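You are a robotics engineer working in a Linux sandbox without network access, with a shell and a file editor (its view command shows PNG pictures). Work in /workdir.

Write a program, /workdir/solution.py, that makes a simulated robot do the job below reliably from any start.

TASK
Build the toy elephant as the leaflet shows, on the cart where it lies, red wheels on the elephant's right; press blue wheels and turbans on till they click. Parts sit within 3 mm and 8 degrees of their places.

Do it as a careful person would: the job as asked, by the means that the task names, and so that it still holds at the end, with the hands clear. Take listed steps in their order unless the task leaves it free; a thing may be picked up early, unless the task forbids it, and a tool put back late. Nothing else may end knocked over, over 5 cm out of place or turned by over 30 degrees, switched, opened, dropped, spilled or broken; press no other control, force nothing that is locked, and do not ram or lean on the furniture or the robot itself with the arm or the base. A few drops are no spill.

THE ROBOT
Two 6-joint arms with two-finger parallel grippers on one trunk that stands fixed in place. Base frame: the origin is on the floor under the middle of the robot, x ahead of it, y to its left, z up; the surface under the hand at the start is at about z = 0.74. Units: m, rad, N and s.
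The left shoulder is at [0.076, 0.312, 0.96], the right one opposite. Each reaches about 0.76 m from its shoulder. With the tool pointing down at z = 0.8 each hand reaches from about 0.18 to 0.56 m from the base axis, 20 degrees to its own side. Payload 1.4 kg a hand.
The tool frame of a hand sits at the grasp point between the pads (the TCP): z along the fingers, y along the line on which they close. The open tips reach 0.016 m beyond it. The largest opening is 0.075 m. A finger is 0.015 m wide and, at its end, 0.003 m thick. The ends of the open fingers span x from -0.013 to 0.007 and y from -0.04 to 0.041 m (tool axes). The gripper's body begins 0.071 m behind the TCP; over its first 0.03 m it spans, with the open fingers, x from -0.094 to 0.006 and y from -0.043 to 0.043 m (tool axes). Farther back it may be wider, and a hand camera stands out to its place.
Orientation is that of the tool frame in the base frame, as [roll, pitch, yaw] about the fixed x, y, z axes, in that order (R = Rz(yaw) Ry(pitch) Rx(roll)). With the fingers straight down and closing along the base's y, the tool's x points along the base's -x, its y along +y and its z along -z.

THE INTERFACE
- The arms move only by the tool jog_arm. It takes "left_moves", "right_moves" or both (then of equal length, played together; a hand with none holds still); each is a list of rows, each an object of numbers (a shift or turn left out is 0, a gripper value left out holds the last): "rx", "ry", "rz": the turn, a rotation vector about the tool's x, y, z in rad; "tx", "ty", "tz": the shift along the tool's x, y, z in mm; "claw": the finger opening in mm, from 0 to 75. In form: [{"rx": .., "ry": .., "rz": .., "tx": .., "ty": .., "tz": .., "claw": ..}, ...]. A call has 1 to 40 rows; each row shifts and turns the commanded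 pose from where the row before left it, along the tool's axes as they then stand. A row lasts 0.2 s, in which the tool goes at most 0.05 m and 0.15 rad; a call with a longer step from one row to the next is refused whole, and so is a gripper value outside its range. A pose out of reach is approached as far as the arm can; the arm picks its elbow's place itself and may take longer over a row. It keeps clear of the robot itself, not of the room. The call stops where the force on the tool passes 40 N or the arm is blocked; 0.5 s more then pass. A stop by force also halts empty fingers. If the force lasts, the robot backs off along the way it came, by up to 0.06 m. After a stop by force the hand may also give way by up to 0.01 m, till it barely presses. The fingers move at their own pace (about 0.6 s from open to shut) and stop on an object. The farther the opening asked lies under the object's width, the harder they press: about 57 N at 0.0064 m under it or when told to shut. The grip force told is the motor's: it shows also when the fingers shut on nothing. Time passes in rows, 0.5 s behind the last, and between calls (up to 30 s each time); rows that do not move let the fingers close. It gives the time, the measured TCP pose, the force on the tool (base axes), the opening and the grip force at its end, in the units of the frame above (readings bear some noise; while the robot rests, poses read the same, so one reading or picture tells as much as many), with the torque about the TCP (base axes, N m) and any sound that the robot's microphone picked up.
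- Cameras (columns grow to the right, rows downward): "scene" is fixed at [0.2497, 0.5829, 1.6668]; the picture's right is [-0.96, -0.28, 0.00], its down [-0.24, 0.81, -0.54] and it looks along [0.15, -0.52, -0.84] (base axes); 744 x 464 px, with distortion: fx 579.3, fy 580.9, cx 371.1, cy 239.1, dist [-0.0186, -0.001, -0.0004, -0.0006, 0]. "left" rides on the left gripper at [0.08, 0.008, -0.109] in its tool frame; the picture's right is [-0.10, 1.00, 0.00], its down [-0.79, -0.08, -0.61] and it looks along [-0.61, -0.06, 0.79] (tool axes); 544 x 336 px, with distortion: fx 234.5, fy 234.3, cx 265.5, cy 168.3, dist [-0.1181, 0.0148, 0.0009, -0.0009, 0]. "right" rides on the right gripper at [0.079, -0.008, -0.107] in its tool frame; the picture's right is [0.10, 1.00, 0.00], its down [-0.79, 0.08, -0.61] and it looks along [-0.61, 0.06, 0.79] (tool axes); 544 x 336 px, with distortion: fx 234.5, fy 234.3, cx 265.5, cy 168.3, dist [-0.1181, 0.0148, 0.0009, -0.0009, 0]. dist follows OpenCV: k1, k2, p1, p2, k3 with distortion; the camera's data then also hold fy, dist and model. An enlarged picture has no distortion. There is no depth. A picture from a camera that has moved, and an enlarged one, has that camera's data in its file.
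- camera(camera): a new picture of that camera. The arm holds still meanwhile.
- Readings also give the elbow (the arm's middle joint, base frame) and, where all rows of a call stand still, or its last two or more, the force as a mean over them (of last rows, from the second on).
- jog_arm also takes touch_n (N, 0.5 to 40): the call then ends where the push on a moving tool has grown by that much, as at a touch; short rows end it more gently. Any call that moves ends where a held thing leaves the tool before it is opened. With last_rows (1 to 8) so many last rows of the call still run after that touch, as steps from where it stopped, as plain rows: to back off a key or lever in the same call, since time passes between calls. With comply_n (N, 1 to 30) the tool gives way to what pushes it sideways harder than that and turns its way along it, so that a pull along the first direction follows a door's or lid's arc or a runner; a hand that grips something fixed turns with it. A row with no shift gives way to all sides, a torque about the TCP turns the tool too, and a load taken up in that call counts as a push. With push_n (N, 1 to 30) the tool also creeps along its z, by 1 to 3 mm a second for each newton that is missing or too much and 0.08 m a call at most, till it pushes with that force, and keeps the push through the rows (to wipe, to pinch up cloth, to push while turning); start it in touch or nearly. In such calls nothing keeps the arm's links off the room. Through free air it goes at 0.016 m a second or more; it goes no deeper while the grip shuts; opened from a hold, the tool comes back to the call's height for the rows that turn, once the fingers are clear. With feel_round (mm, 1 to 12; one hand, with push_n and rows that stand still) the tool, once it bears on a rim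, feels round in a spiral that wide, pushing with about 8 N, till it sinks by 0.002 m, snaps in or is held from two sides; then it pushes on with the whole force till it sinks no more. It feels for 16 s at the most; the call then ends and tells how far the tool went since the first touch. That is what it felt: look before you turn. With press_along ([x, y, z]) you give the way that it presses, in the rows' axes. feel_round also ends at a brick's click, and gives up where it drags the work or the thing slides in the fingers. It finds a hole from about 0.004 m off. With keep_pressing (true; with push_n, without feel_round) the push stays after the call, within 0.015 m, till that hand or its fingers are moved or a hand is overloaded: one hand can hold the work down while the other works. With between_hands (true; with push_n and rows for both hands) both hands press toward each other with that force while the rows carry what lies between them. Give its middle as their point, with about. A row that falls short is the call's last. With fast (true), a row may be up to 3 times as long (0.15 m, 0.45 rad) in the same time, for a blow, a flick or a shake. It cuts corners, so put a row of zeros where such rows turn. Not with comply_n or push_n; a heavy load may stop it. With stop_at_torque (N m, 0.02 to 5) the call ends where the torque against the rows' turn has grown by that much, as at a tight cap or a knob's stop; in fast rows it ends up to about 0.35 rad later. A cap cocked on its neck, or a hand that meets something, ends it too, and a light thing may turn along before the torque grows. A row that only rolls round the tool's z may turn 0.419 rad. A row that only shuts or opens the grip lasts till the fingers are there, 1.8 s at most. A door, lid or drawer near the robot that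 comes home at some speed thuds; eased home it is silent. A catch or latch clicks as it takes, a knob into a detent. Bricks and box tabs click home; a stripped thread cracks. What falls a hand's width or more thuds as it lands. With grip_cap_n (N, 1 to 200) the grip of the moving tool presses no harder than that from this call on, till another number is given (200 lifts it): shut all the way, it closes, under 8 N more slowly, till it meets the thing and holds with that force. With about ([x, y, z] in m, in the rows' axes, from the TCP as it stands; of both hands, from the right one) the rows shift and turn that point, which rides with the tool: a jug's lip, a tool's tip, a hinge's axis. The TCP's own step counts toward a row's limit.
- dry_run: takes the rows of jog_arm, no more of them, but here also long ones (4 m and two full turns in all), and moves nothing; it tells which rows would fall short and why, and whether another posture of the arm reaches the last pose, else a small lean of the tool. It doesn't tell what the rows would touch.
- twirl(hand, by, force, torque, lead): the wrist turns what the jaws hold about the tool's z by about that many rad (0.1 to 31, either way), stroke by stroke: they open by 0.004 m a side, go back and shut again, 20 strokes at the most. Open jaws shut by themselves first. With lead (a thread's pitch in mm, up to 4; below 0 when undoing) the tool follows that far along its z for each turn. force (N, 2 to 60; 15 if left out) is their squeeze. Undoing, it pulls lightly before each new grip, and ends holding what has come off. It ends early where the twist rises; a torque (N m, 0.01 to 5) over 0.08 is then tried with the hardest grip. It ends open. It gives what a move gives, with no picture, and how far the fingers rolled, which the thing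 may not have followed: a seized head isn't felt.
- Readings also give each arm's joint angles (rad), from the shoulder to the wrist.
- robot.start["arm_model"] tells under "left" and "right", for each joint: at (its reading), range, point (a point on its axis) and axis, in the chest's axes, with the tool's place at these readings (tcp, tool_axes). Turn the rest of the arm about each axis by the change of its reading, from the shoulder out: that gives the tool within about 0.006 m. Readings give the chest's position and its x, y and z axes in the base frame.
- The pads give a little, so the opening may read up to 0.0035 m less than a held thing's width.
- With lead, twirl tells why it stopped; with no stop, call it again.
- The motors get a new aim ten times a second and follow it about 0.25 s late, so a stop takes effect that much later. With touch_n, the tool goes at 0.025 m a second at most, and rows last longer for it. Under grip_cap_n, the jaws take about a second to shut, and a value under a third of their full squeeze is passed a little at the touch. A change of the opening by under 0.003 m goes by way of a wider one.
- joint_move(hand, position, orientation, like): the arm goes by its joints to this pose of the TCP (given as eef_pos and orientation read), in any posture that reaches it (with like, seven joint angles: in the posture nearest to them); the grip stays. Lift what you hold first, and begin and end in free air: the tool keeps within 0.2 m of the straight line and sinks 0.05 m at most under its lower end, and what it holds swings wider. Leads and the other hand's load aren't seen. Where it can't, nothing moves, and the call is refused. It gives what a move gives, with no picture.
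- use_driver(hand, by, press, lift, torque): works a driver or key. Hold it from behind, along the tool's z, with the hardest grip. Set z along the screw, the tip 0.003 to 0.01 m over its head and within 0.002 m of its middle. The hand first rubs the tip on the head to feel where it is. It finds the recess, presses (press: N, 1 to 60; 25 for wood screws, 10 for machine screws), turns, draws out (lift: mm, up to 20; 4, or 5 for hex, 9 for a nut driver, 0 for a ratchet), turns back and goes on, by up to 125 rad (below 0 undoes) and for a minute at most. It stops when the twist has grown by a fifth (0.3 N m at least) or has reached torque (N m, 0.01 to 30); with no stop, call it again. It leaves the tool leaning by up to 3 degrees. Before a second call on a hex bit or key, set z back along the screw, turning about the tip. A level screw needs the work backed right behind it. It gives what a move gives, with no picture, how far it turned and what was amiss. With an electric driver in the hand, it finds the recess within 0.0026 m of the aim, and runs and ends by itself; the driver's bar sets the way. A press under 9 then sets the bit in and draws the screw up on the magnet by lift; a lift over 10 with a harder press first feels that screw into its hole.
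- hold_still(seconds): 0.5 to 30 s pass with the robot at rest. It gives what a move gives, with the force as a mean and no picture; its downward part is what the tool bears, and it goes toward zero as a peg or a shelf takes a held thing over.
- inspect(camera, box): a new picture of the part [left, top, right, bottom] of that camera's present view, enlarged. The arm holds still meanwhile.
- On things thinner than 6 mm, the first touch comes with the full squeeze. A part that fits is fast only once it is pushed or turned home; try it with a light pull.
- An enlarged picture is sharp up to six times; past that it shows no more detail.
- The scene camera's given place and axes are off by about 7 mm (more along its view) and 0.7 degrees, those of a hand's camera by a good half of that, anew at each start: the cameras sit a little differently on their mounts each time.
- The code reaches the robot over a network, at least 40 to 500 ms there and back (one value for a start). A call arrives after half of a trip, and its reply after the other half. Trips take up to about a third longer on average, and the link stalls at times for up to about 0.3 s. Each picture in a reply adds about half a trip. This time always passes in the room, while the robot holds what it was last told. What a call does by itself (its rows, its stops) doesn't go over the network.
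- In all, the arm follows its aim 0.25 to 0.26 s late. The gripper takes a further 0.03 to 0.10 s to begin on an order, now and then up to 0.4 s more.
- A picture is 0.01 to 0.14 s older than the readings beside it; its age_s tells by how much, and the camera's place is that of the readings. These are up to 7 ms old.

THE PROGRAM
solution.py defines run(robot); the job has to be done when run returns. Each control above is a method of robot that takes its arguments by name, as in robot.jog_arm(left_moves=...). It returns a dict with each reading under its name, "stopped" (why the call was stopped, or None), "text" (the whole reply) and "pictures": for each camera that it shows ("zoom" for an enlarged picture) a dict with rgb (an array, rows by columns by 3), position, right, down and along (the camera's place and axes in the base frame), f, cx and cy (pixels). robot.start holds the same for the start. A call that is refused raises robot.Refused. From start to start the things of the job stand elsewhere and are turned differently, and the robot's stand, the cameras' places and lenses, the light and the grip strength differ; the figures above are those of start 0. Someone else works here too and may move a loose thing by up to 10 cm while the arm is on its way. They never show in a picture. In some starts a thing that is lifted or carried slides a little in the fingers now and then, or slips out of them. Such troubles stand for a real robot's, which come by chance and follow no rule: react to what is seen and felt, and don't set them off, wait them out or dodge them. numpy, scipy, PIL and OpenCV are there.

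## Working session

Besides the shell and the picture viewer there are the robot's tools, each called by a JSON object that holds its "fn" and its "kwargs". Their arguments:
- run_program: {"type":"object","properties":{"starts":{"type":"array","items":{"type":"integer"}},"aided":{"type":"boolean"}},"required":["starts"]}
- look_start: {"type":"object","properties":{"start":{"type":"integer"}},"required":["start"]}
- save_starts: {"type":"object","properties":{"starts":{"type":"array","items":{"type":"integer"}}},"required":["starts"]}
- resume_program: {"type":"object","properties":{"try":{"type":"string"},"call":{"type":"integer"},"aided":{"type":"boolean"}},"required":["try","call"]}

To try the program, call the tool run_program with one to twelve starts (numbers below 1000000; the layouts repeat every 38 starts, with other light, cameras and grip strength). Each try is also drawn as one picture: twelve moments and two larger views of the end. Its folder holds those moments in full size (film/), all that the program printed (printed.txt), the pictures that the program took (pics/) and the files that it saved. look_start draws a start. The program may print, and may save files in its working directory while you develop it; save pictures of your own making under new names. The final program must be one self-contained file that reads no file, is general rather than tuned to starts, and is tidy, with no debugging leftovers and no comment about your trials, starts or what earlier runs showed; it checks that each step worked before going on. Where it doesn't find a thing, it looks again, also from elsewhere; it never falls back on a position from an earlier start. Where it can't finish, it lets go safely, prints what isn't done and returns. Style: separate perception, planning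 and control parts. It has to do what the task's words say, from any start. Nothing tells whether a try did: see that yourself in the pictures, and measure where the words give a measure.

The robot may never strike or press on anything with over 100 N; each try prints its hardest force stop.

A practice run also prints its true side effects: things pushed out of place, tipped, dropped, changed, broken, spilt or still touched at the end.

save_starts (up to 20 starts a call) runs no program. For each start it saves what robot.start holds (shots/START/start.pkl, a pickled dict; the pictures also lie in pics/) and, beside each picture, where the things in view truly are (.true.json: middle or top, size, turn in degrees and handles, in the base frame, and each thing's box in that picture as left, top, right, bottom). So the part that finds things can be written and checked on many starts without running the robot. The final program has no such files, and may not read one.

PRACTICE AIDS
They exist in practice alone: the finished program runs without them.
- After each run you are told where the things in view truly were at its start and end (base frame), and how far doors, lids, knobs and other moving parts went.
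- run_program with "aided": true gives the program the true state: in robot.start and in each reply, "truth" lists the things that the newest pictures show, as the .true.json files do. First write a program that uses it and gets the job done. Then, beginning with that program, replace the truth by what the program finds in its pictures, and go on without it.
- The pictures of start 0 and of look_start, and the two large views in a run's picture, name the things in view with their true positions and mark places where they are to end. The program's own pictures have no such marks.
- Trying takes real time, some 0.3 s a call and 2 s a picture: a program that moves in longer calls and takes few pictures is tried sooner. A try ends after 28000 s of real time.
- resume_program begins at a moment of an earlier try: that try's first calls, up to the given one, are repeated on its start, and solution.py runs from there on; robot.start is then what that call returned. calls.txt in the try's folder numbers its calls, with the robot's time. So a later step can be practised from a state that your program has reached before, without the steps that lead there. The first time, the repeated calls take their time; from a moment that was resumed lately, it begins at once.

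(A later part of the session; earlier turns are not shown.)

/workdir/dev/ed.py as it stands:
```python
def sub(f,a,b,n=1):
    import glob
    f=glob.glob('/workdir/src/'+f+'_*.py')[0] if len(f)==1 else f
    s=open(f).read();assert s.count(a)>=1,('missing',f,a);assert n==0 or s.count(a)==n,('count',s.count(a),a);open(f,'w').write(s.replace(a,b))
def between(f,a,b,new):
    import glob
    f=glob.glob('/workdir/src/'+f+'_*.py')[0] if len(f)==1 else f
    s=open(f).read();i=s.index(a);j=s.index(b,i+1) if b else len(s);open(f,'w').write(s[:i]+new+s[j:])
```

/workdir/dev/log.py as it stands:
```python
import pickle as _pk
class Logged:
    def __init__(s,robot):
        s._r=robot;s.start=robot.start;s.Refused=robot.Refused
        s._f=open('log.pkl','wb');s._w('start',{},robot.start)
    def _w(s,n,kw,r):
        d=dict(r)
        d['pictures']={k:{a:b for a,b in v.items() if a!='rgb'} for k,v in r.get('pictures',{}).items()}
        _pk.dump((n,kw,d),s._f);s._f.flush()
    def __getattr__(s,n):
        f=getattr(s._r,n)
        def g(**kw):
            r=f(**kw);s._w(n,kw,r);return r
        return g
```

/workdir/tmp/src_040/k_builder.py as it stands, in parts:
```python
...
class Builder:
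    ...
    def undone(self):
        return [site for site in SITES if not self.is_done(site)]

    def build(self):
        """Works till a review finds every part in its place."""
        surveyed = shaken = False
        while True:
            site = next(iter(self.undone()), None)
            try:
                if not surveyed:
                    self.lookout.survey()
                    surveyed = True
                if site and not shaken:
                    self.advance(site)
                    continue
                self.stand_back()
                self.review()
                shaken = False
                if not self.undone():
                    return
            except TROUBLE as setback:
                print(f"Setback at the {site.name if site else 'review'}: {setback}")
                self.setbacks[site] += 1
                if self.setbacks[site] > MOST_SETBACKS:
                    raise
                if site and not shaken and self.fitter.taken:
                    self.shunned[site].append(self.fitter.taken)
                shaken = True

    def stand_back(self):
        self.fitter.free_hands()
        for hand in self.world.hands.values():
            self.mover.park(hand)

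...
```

```bash
cd /workdir && ls dev | tr '\n' ' '; echo; cat dev/build.py; cat dev/hooks.py | head -150; ls runs | sed -E 's/_start.*//' | uniq -c
```

```text
ba.py ba0.py build.py c_shapes.tpl calls.py ed.py exp_parasol.py fake.py hooks.py leaf.py leaflets.pkl load.py log.py mont.py moves.py off.py pix.py plot.py poses.pkl rect.py sh.py shape.json shp.py simple_arm.py smoke.py snap.py st.py stage.py stage2.py state.py t1.py t10.py t11.py t12.py t13.py t14.py t15.py t16.py t17.py t18.py t19.py t2.py t20.py t21.py t22.py t23.py t24.py t25.py t26.py t27.py t28.py t29.py t3.py t30.py t31.py t32.py t33.py t34.py t35.py t36.py t37.py t38.py t39.py t4.py t40.py t41.py t42.py t43.py t44.py t45.py t46.py t47.py t48.py t49.py t5.py t50.py t51.py t52.py t53.py t54.py t55.py t56.py t57.py t58.py t59.py t6.py t60.py t61.py t62.py t63.py t7.py t70.py t71.py t72.py t73.py t74.py t75.py t76.py t8.py t80.py t81.py t82.py t83.py t9.py tr.sh trk.py 
import glob,os,sys
W='/workdir/'
def source(upto='z'):
    return ''.join(open(f).read() for f in sorted(glob.glob(W+'src/[a-z]_*.py')) if os.path.basename(f)[0]<=upto)
if __name__=='__main__':
    s=source()
    if 'final' not in sys.argv:
        s+='\n'+open(W+'dev/log.py').read()+open(W+'dev/state.py').read()+open(W+'dev/hooks.py').read()
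        for f in sys.argv[1:]:s+='\n'+(open(f).read() if os.path.exists(f) else f)+'\n'
    open(W+'solution.py','w').write(s);compile(s,'solution.py','exec')

import time as _time, traceback as _tb, functools as _ft
np.set_printoptions(precision=1, suppress=True, linewidth=200)
class _G: depth=0; calls=0; t=0; truth=[]; n=0; b=None; t0=_time.time(); pics=True; last=None
_G.out=open('trace.txt','w')
def _say(*a): print(f'[{_G.calls}]'+' '*_G.depth,*a,flush=True,file=_G.out)
_print=print
def print(*a,**k):
    if not k:_say('##',*a)
    else:_print(*a,**k)
def _name(a):
    if isinstance(a,Part): return a.kind.name
    if isinstance(a,(Hand,Site,Camera)): return a.name
    if isinstance(a,Stance): return f'<{a.hand.name} c{a.cost:.1f} z{a.tool[:3,2].round(2).tolist()} x{a.tool[:3,0]} at{a.tool[:3,3]} o{a.opening:.0f}{" askew"*int(a.askew)}>'
    if isinstance(a,Transfer): return f'<{a.part.kind.name} {a.cost:.1f} to {a.place.site.name if a.place.site else a.place.T[:3,3]}>'
    if isinstance(a,(bool,np.bool_,int,float,type(None))): return f'{a:.1f}' if isinstance(a,float) else str(a)
    return '.'
def _trace(cls,name,after=None,before=True):
    f=getattr(cls,name)
    def g(self,*a,**k):
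        if before:_say(name,*map(_name,a))
        _G.depth+=1
        try:r=f(self,*a,**k)
        finally:_G.depth-=1
        if after:
            s=after(self,r,*a)
            if s is not None:_say(f' {name} ->',s)
        return r
    setattr(cls,name,g)
_TN={'axle':'axle','wheel':'blue wheel','elephant':'wooden elephant'}
def _err(p):
    c=[np.array(t['centre'])*1e3 for t in _G.truth if 'centre' in t and t['name'].endswith(_TN.get(p.kind.name,p.kind.name))]
    return min((p.centre-x for x in c),key=norm) if c else ''
def _sheet(tag,w,pictures):
    if not _G.pics or not pictures:return
    views=w.belief.predict(pictures,w.present(),w.things()+[f for h in w.hands.values() for f in (h,*h.fingers)],np.zeros(len(w.belief.P)));ims=[]
    for pic in pictures:
        im=np.clip(pic.rgb,0,255).astype(np.uint8).copy()
        for f,o,J in views:
            if o.picture is pic:
                o.search(3);o.evidence(np.zeros(6),0)
                for u,k in zip(o.pixels,o.weights):cv2.circle(im,tuple(int(v) for v in np.round(u*16)),14,(0,255,0) if k>.5 else (255,0,255),-1,cv2.LINE_AA,4)
        ims.append(cv2.resize(im,(im.shape[1]*380//im.shape[0],380),interpolation=cv2.INTER_AREA))
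    _G.n+=1;cv2.imwrite(f'v{_G.calls:04d}_{tag}.jpg',np.hstack(ims)[...,::-1],[1,88])
_fit=World.fit
def _fit2(self,*a,**k):
    _G.last=_fit(self,*a,**k);_G.fits.append(_G.last);del _G.fits[:-8];return _G.last
_G.fits=[];World.fit=_fit2
def _followed(w,r,p,pics,*a):
    _sheet(p.kind.name,w,pics)
    d=np.sqrt(np.abs(np.diag(w.belief.doubt(p,w.bench))))
    return f"{p.kind.name} {r} "+' / '.join(' '.join(f'{o.picture.mount.name[0]}{o.support:.2f}x{len(o.points)}' for o in f.outlines(p)) for f in _G.fits)+f' err{_err(p)} sd{d[:3].round(2).tolist()}'+(f' inhand{p.T[:3,3]}{p.T[:3,2].round(3).tolist()} w{p.parent.opening:.1f}' if isinstance(p.parent,Hand) else '')
def _observed(w,r,pics):
    _sheet('obs',w,pics);return f'{pics[0].mount.name} {r.support(*w.things()):.2f}x{r.count(*w.things())} cart{_err(w.cart)}'
def _state(i,r,*a):
    m=i.miss();return f'{_name(r)} {a[0]:.1f} d={i.distance():.1f} lat{m-i.way*(m@i.way)} F{np.array(_G.reply[i.hand.name+"_contact_force"])}'
_follow=World.follow
def _follow2(w,p,pics,strays,guesses=(),**k):
    _G.fits.clear()
    if pics:_dump(f's{_G.calls:04d}',dict(world=get_state(w),part=w.belief.members.index(p),calls=[q.call for q in pics],strays=strays,guesses=guesses,truth=_G.truth))
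    return _follow(w,p,pics,strays,guesses,**k)
World.follow=_follow2
_pinit=Picture.__init__
def _pinit2(s,*a):_pinit(s,*a);s.call=_G.calls
Picture.__init__=_pinit2
def _dump(n,d):
    import gzip,os
    os.makedirs('snap',exist_ok=True);_pk.dump(d,gzip.open(f'snap/{n}.gz','wb',1))
_advance=Builder.advance
def _advance2(b,site):
    _dump(f'a{_G.calls:04d}',dict(world=get_state(b.world),arms={h.name:{k:v for k,v in vars(a).items() if isinstance(v,np.ndarray)} for h,a in b.drive.arms.items()}))
    _say('ADVANCE',site.name,f't={_G.reply["t"]:.0f} real={_time.time()-_G.t0:.0f} cpu={_time.process_time():.0f}');return _advance(b,site)
Builder.advance=_advance2
_trace(World,'follow',_followed,False);_trace(World,'observe',_observed,False)
_trace(World,'find',lambda w,r,p,pic,*a:f'{p.kind.name} {r} {pic.mount.name} {_err(p) if r else ""} {p.centre if r else ""} up{p.pose[2,2]:.2f}',False)
_trace(World,'align',lambda w,r,fr,pic:f'{r} {pic.mount.name} {pic.mount.T[:3,3]} leaflet {w.leaflet.T[:3,3]}',False)
_trace(Planner,'next_carry',lambda s,r,*a:_name(r))
_trace(Planner,'route',lambda s,r,h,*a:(f'{h.name} {r.leaving} {r.arriving}' if r.leaving.any() or r.arriving.any() else None) if r else 'NO PATH',False)
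_trace(Lookout,'view',lambda s,r,h,p,*a:f'{h.name} {r} {h.camera.pose[:3,3]-p}',False)
for _n in ('take','bring','set_down','insert','back'):_trace(Fitter,_n)
for _n in ('settle','feed','stir','lean'):_trace(Insertion,_n,_state,False)
def _sits(b,r,site):
    if p:=b.world.part_at(site):
        m=gap(p.pose,p.kind.nearest(b.world.goal(site),p.pose));return f'{site.name} {b.misfit(site):.2f} {m[:3]} {m[3:]/DEG}'
    return 'LOST'
_trace(Builder,'inspect',_sits,False);_trace(Fitter,'put_back')
class _Spy(Logged):
    def _w(s,n,kw,r):
        Logged._w(s,n,kw,r);_G.calls+=n!='start'
        if r.get('truth') and (n in('camera','inspect')):_G.truth=r['truth']+[t for t in _G.truth if t['name'] not in {u['name'] for u in r['truth']}]
        if 't' in r:_G.reply=r
        for l in r['text'].split('\n'):
            if not l.startswith(('left_','right_','t:','chest','truth','taken','left joints','right joints')) and 'of its own' not in l:_say('!!',l[:300])
_run=run
def run(robot):
    try:_run(_Spy(robot))
    except Exception:_say('EXC',_tb.format_exc()[-500:])
    _print(*[l for l in open('trace.txt') if '##' in l or 'EXC' in l][-6:],end='',sep='');_say('END robot time',_G.reply['t'],'cpu',round(_time.process_time()))
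_fa=World.find_anyhow
def _fa2(w,p,spot):
    _dump(f'h{_G.calls:04d}',dict(world=get_state(w),part=w.belief.members.index(p),spot=spot,truth=_G.truth));_G.fits.clear();c=_G.calls;r=_fa(w,p,spot)
    _say(' anyhow',c,p.kind.name,r,spot,' / '.join(' '.join(f'{o.picture.mount.name[0]}{o.support:.2f}x{len(o.points)}' for o in f.outlines(p)) for f in sorted(_G.fits,key=lambda f:-f.accord(p))[:2]),_err(p) if r else '',f'up{p.pose[2,:3].round(2).tolist()}');return r
World.find_anyhow=_fa2
_sg=World.sightings
def _sg2(w,k,point):
    _dump(f'g{_G.calls:04d}',dict(world=get_state(w),kind=k.name,point=point,truth=_G.truth));_say(' sightings',k.name);return _sg(w,k,point)
World.sightings=_sg2
     12 025
     12 026
     12 029
     12 030
     12 031
     12 032
      1 033
      1 034
      1 035
      1 036
     12 037
      8 038
     12 039
     12 040
```

```bash
cd /workdir && cat dev/t48.py | cut -c1-220; grep -l "rests" dev/t*.py | tr '\n' ' '
```

```text
from t13 import *
def random_world(seed):
    rng=np.random.default_rng(seed);n=int(rng.integers(20));w=true_world(n);B=w.bench.pose
    if not os.path.exists('/workdir/dev/poses.pkl'):
        pickle.dump([[apply(p.T,p.kind.centre) for p in true_world(k).parts] for k in range(20)],open('/workdir/dev/poses.pkl','wb'))
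    poses=pickle.load(open('/workdir/dev/poses.pkl','rb'))
    loose=[p for p in w.parts if w.lies_loose(p)]
    for p in loose:p.known=False
    moved=loose[rng.integers(len(loose))]
    for p in loose:
        cl=Clutter(w);tree=cKDTree(cl.points[:,:2])
        while True:
            c=poses[rng.integers(20)][w.parts.index(p)][:2]+rng.normal(0,18,2)
            at=apply(B,(*c,0));r=min(norm(at[:2]-h.kinematics.base[:2]) for h in w.hands.values())
            if not 190<r<590 or at[0]<225 or at[0]>640:continue
            if p is moved:c=c+rng.uniform(40,100)*unit(rng.normal(size=2))
            p.T=pose((*c,0),rz(rng.uniform(0,7)))@p.kind.rests[0][0];pts=apply(p.pose,p.points)
            if tree.query(pts[:,:2])[0].min()>4 and pts[:,0].min()>195 and cl.room(Body([(p.kind.hulls,shifted(p.pose,5*Z))]),3)>2:break
        p.known=True
    return w
if __name__=='__main__':
    for s in range(int(sys.argv[1]),int(sys.argv[2])):plan_all(random_world(s),s)
dev/t11.py dev/t12.py dev/t48.py dev/t61.py 
```

```bash
cd /workdir && cat dev/t13.py | cut -c1-240; echo ----; cat dev/t61.py | cut -c1-240
```

```text
from off import *
def plan_all(w,n):
    pl=Planner(w);ROWS=[0];out=[];t00=time.time()
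    for h in w.hands.values():put_hand(h,pl.rest_pose(h))
    for site in SITES:
        for it in range(7):
            t0=time.time();tag='';b=None
            if site.kind in(WHEEL,AXLE):
                b=pl.backing(site.base or site)
                tag='**NOBACK**' if b is None else f'b{b.cost:.1f}'
            t=pl.next_carry(site,b)
            if t is None:
                out.append(f'**FAIL {site.name}**');p=[p for p in w.parts if p.kind is site.kind and p.site is None][0];p.put(site.T,ON_TABLE,w.part_at(site.base));p.site=site;break
            if t.part.kind is not site.kind:tag='clear-'
            p=t.part;h=t.take.hand;[put_hand(k,pl.rest_pose(k)) for k in w.hands.values()]
            a=pl.route(h,shifted(t.take.tool,t.take.lead_out),t.take.opening);put_hand(h,t.take.tool,t.take.grip.width);p.put(inv(t.take.grip.T),ON_TABLE,h);h.held=p
            put_hand(h,shifted(t.take.tool,t.take.lead_in));b=pl.route(h,shifted(t.leave.tool,t.leave.lead_in),h.opening);put_hand(h,t.leave.tool);h.held=None
            p.hand_to(w.part_at(site.base) if t.place.site else w.bench,ON_TABLE);p.site=t.place.site
            put_hand(h,shifted(t.leave.tool,t.leave.lead_out));c=pl.route(h,pl.rest_pose(h),t.leave.opening)
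            if p.site:p.T=site.T
            ROWS[0]+=sum(len(v.path) for v in (a,b,c) if v)
            out.append(f"{tag}{p.kind.name[:3]}:{h.name[0]}{t.cost:.1f}({lean(t.take.tool):.0f}{'s'*int(t.take.askew)},{lean(t.leave.tool):.0f}){'' if p.site else '>'}"+''.join(f'**NOPATH{k}**' for k,v in enumerate((a,b,c)) if v is None)+(f
            if p.site:break
        else:out.append('**LOOP**');break
    print(n,ROWS,w.bench.T[:2,3],f'{time.time()-t00:.0f}s',*[o for o in out if os.environ.get('ALL') or '*' in o or '>' in o],flush=True)
if __name__=='__main__':
    for n in map(int,sys.argv[1:]):plan_all(true_world(n),n)
----
from t13 import *
def dropped(seed,only=None):
    rng=np.random.default_rng(seed);n=int(rng.integers(20));w=true_world(n);B=w.bench.pose;pl=Planner(w)
    k=int(rng.choice(only or range(len(SITES))));site=SITES[k]
    for s in SITES[:k]:
        p=[p for p in w.parts if p.kind is s.kind and p.site is None][0];p.put(s.T,ON_TABLE,w.part_at(s.base));p.site=s
    for h in w.hands.values():put_hand(h,pl.rest_pose(h))
    p=[p for p in w.parts if p.kind is site.kind and p.site is None][0];a=p.centre;b=w.goal(site)[:3,3];p.known=False
    cl=Clutter(w);tree=cKDTree(cl.points[cl.points[:,2]<B[2,3]+35,:2])
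    while True:
        c=a+rng.uniform(0,1.1)*(b-a)+rng.normal(0,40,3);ri=int(rng.integers(len(p.kind.rests)))*(p.kind is not EARS)
        p.T=pose((*apply(inv(B),c)[:2],0),rz(rng.uniform(0,7)))@p.kind.rests[ri][0];pts=apply(p.pose,p.points)
        if tree.query(pts[:,:2])[0].min()>2 and (np.abs(apply(inv(B),c)[:2])>(70,35)).any() and pts[:,0].min()>195 and cl.room(Body([(p.kind.hulls,shifted(p.pose,5*Z))]),3)>2:break
    p.known=True
    return w,pl,p,[s for s in SITES[k:] if s.kind is site.kind],ri
def play(seed,only):
    w,pl,p,sites,ri=dropped(seed,only);out=[];t0=time.time();at=p.centre
    for site in sites:
      for it in range(7):
        b=pl.backing(site.base or site) if site.kind in(WHEEL,AXLE) else None
        t=pl.next_carry(site,b)
        if t is None:out.append('**FAIL**');break
        q=t.part;q.put(inv(w.bench.pose)@t.leave.tool@inv(t.take.grip.T),ON_TABLE,w.bench)
        out.append(f"{q.kind.name[:3]}:{t.take.hand.name[0]}{t.cost:.1f}w{t.take.grip.width:.0f}({lean(t.take.tool):.0f}{'s'*int(t.take.askew)},{lean(t.leave.tool):.0f})"+(str(q.T[:2,3].round()) if 50<q.T[2,3]<56 and q.kind is EARS else "")
        if t.place.site:q.put(site.T,ON_TABLE,w.part_at(site.base));q.site=site;break
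      else:out.append('**LOOP**')
      if '*' in out[-1]:break
    print(seed,p.kind.name,ri,w.bench.T[:2,3].round(),(at-w.bench.T[:3,3]).round()[:2],f'{time.time()-t0:.0f}s',*out,flush=True)
if __name__=='__main__':
    only=[int(x) for x in sys.argv[3].split(',')] if len(sys.argv)>3 else None
    for s in range(int(sys.argv[1]),int(sys.argv[2])):play(s,only)
```

```bash
cd /workdir && cat > tmp/e.py <<'EOF'
from ed import *
sub('k','''                if not self.undone():
                    return
''','''                if not self.undone():
                    return self.stand_back()
''')
EOF
PYTHONPATH=dev python tmp/e.py && python dev/build.py && (cd dev && (timeout 560 python t61.py 0 70 > ../tmp/t61a.txt 2>&1 &) ) ; python dev/smoke.py 5 2>&1 | tail -3; sleep 200; sort -k2,3 tmp/t61a.txt | cut -c1-170
```

```text
[896] ## The elephant is built.
139s
29 axle 0 [433. -20.] [-167.   26.] 26s sea:l0.4w34(0,0) axl:l0.4w13(0,0) axl:r7.5w10(15,5) axl:r2.2w13(-16,40)
3 axle 0 [383. 130.] [ 12. 135.] 2s axl:l0.4w13(21,21) axl:l0.5w13(15,0)
11 axle 1 [433.  80.] [-51.  81.] 14s ele:l0.0w28(10,10) sad:l0.0w39(10,10) axl:l8.1w10(70,-35) axl:l0.6w13(18,10)
34 axle 1 [483. 130.] [-81. 102.] 13s axl:l1.0w10(0,0) axl:l0.4w13(0,0) axl:l8.2w10(-60,45) axl:l0.7w13(16,20)
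18 ears 0 [533.  80.] [  54. -108.] 11s ear:r14.4w54(30,30) ear:r6.9w54(-0,-90)
22 ears 0 [433. 180.] [ 93. -92.] 14s ear:l16.2w54(20,20) ear:l9.0w29(40,-50)[97. 21.] ear:l2.0w7(20,20)
20 elephant 0 [533.  80.] [102. 207.] 4s ele:l3.8w28(50s,50)
24 elephant 1 [483. -20.] [112. 257.] 5s ele:l13.2w25(20s,20) ele:l4.0w9(0,90)
8 elephant 1 [533.  80.] [ 97. 243.] 2s **FAIL**
10 guard 0 [433. 180.] [ -92. -220.] 2s gua:l1.6w18(-20,-20)
31 guard 0 [383. 180.] [ -23. -119.] 10s gua:l1.1w18(0,0) gua:r5.3w18(20,20) gua:l2.1w18(-20,-20)
4 guard 1 [533.  80.] [ -2. -92.] 4s gua:l24.9w18(30,30) gua:r3.4w18(-30,60)
9 guard 1 [383. 130.] [-95.  74.] 12s gua:l0.9w18(0,0) gua:l25.0w18(-20,-20) gua:l3.9w18(50,-40)
14 parasol 0 [433.  80.] [-164. -371.] 1s par:l4.2w8(61,-70)
17 parasol 0 [533.  80.] [  52. -328.] 3s par:r6.4w8(21,21) par:r3.2w56(-29,100)
28 parasol 0 [483.  80.] [  16. -197.] 1s par:l6.7w8(61,-70)
5 parasol 0 [483.  80.] [ 39. -94.] 3s par:r7.4w8(21,21) par:r3.7w56(-32,100)
13 parasol 1 [533.  80.] [ 207. -238.] 2s par:r8.1w8(59,-19) par:r2.9w56(-39,90)
16 rider 0 [383. 180.] [  46. -109.] 3s rid:l1.1w18(0,0) rid:r3.2w18(40,40)
6 rider 0 [383. 130.] [-145.  -43.] 5s rid:l1.1w18(0,0) rid:r2.5w18(30,30)
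0 rider 1 [533.  80.] [  51. -120.] 10s rid:r8.5w18(50,-40) rid:l2.5w18(30,30)
7 rider 1 [433. -20.] [ -80. -361.] 11s rid:r27.5w18(-0,-0) rid:r7.6w18(50,-40) rid:r1.6w18(-10,-10)
33 saddle 0 [533.  80.] [25. 95.] 4s sad:l1.3w39(30,30)
19 saddle 2 [433.  80.] [ 41. 127.] 8s sad:l8.1w54(10,10) sad:r4.2w54(-20,70)
26 seat 1 [533.  80.] [-122.   64.] 10s sea:l9.1w34(50,-40) sea:l2.8w34(-40,50)
1 seat 3 [383.  80.] [-89. -97.] 14s sea:l4.6w34(-20,-20) sea:l1.4w34(-40,50)
27 turban 0 [433.  80.] [ 156. -117.] 2s tur:l1.8w21(-10,-10) tur:r2.4w21(35,35)
15 turban 1 [433. -20.] [ -38. -110.] 18s tur:r3.0w21(45,45) tur:r4.5w21(25,-70)
23 turban 1 [433.  80.] [  65. -126.] 28s tur:l1.8w21(-10,-10) par:r0.1w8(15,11) tur:r4.8w21(16,95)
21 turban 2 [433.  80.] [ 19. -92.] 9s **FAIL**
12 wheel 0 [433.  30.] [-25. -96.] 22s sad:l0.1w39(-10,-10) whe:r12.5w47(-35,55) par:r0.0w8(-9,-9) whe:r1.6w47(35,35)
2 wheel 1 [383. 130.] [ -14. -211.] 8s whe:l7.2w47(-21,-15) whe:r2.3w47(30,30)
25 wheel 1 [383. 180.] [-136. -241.] 10s whe:r1.6w47(35,35) ele:l0.0w28(0,0) whe:l5.3w47(0,0) whe:r2.3w47(35,38)
30 wheel 1 [433.  80.] [-16. -96.] 3s ele:l0.0w28(10,10) whe:r2.0w47(35,35)
32 wheel 1 [533.  80.] [-80. -94.] 39s tur:l4.1w21(35,35) whe:r3.0w47(40,40) sad:l1.4w54(30,30) whe:l9.3w47(25,20) whe:r5.7w47(-10,-46)
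```

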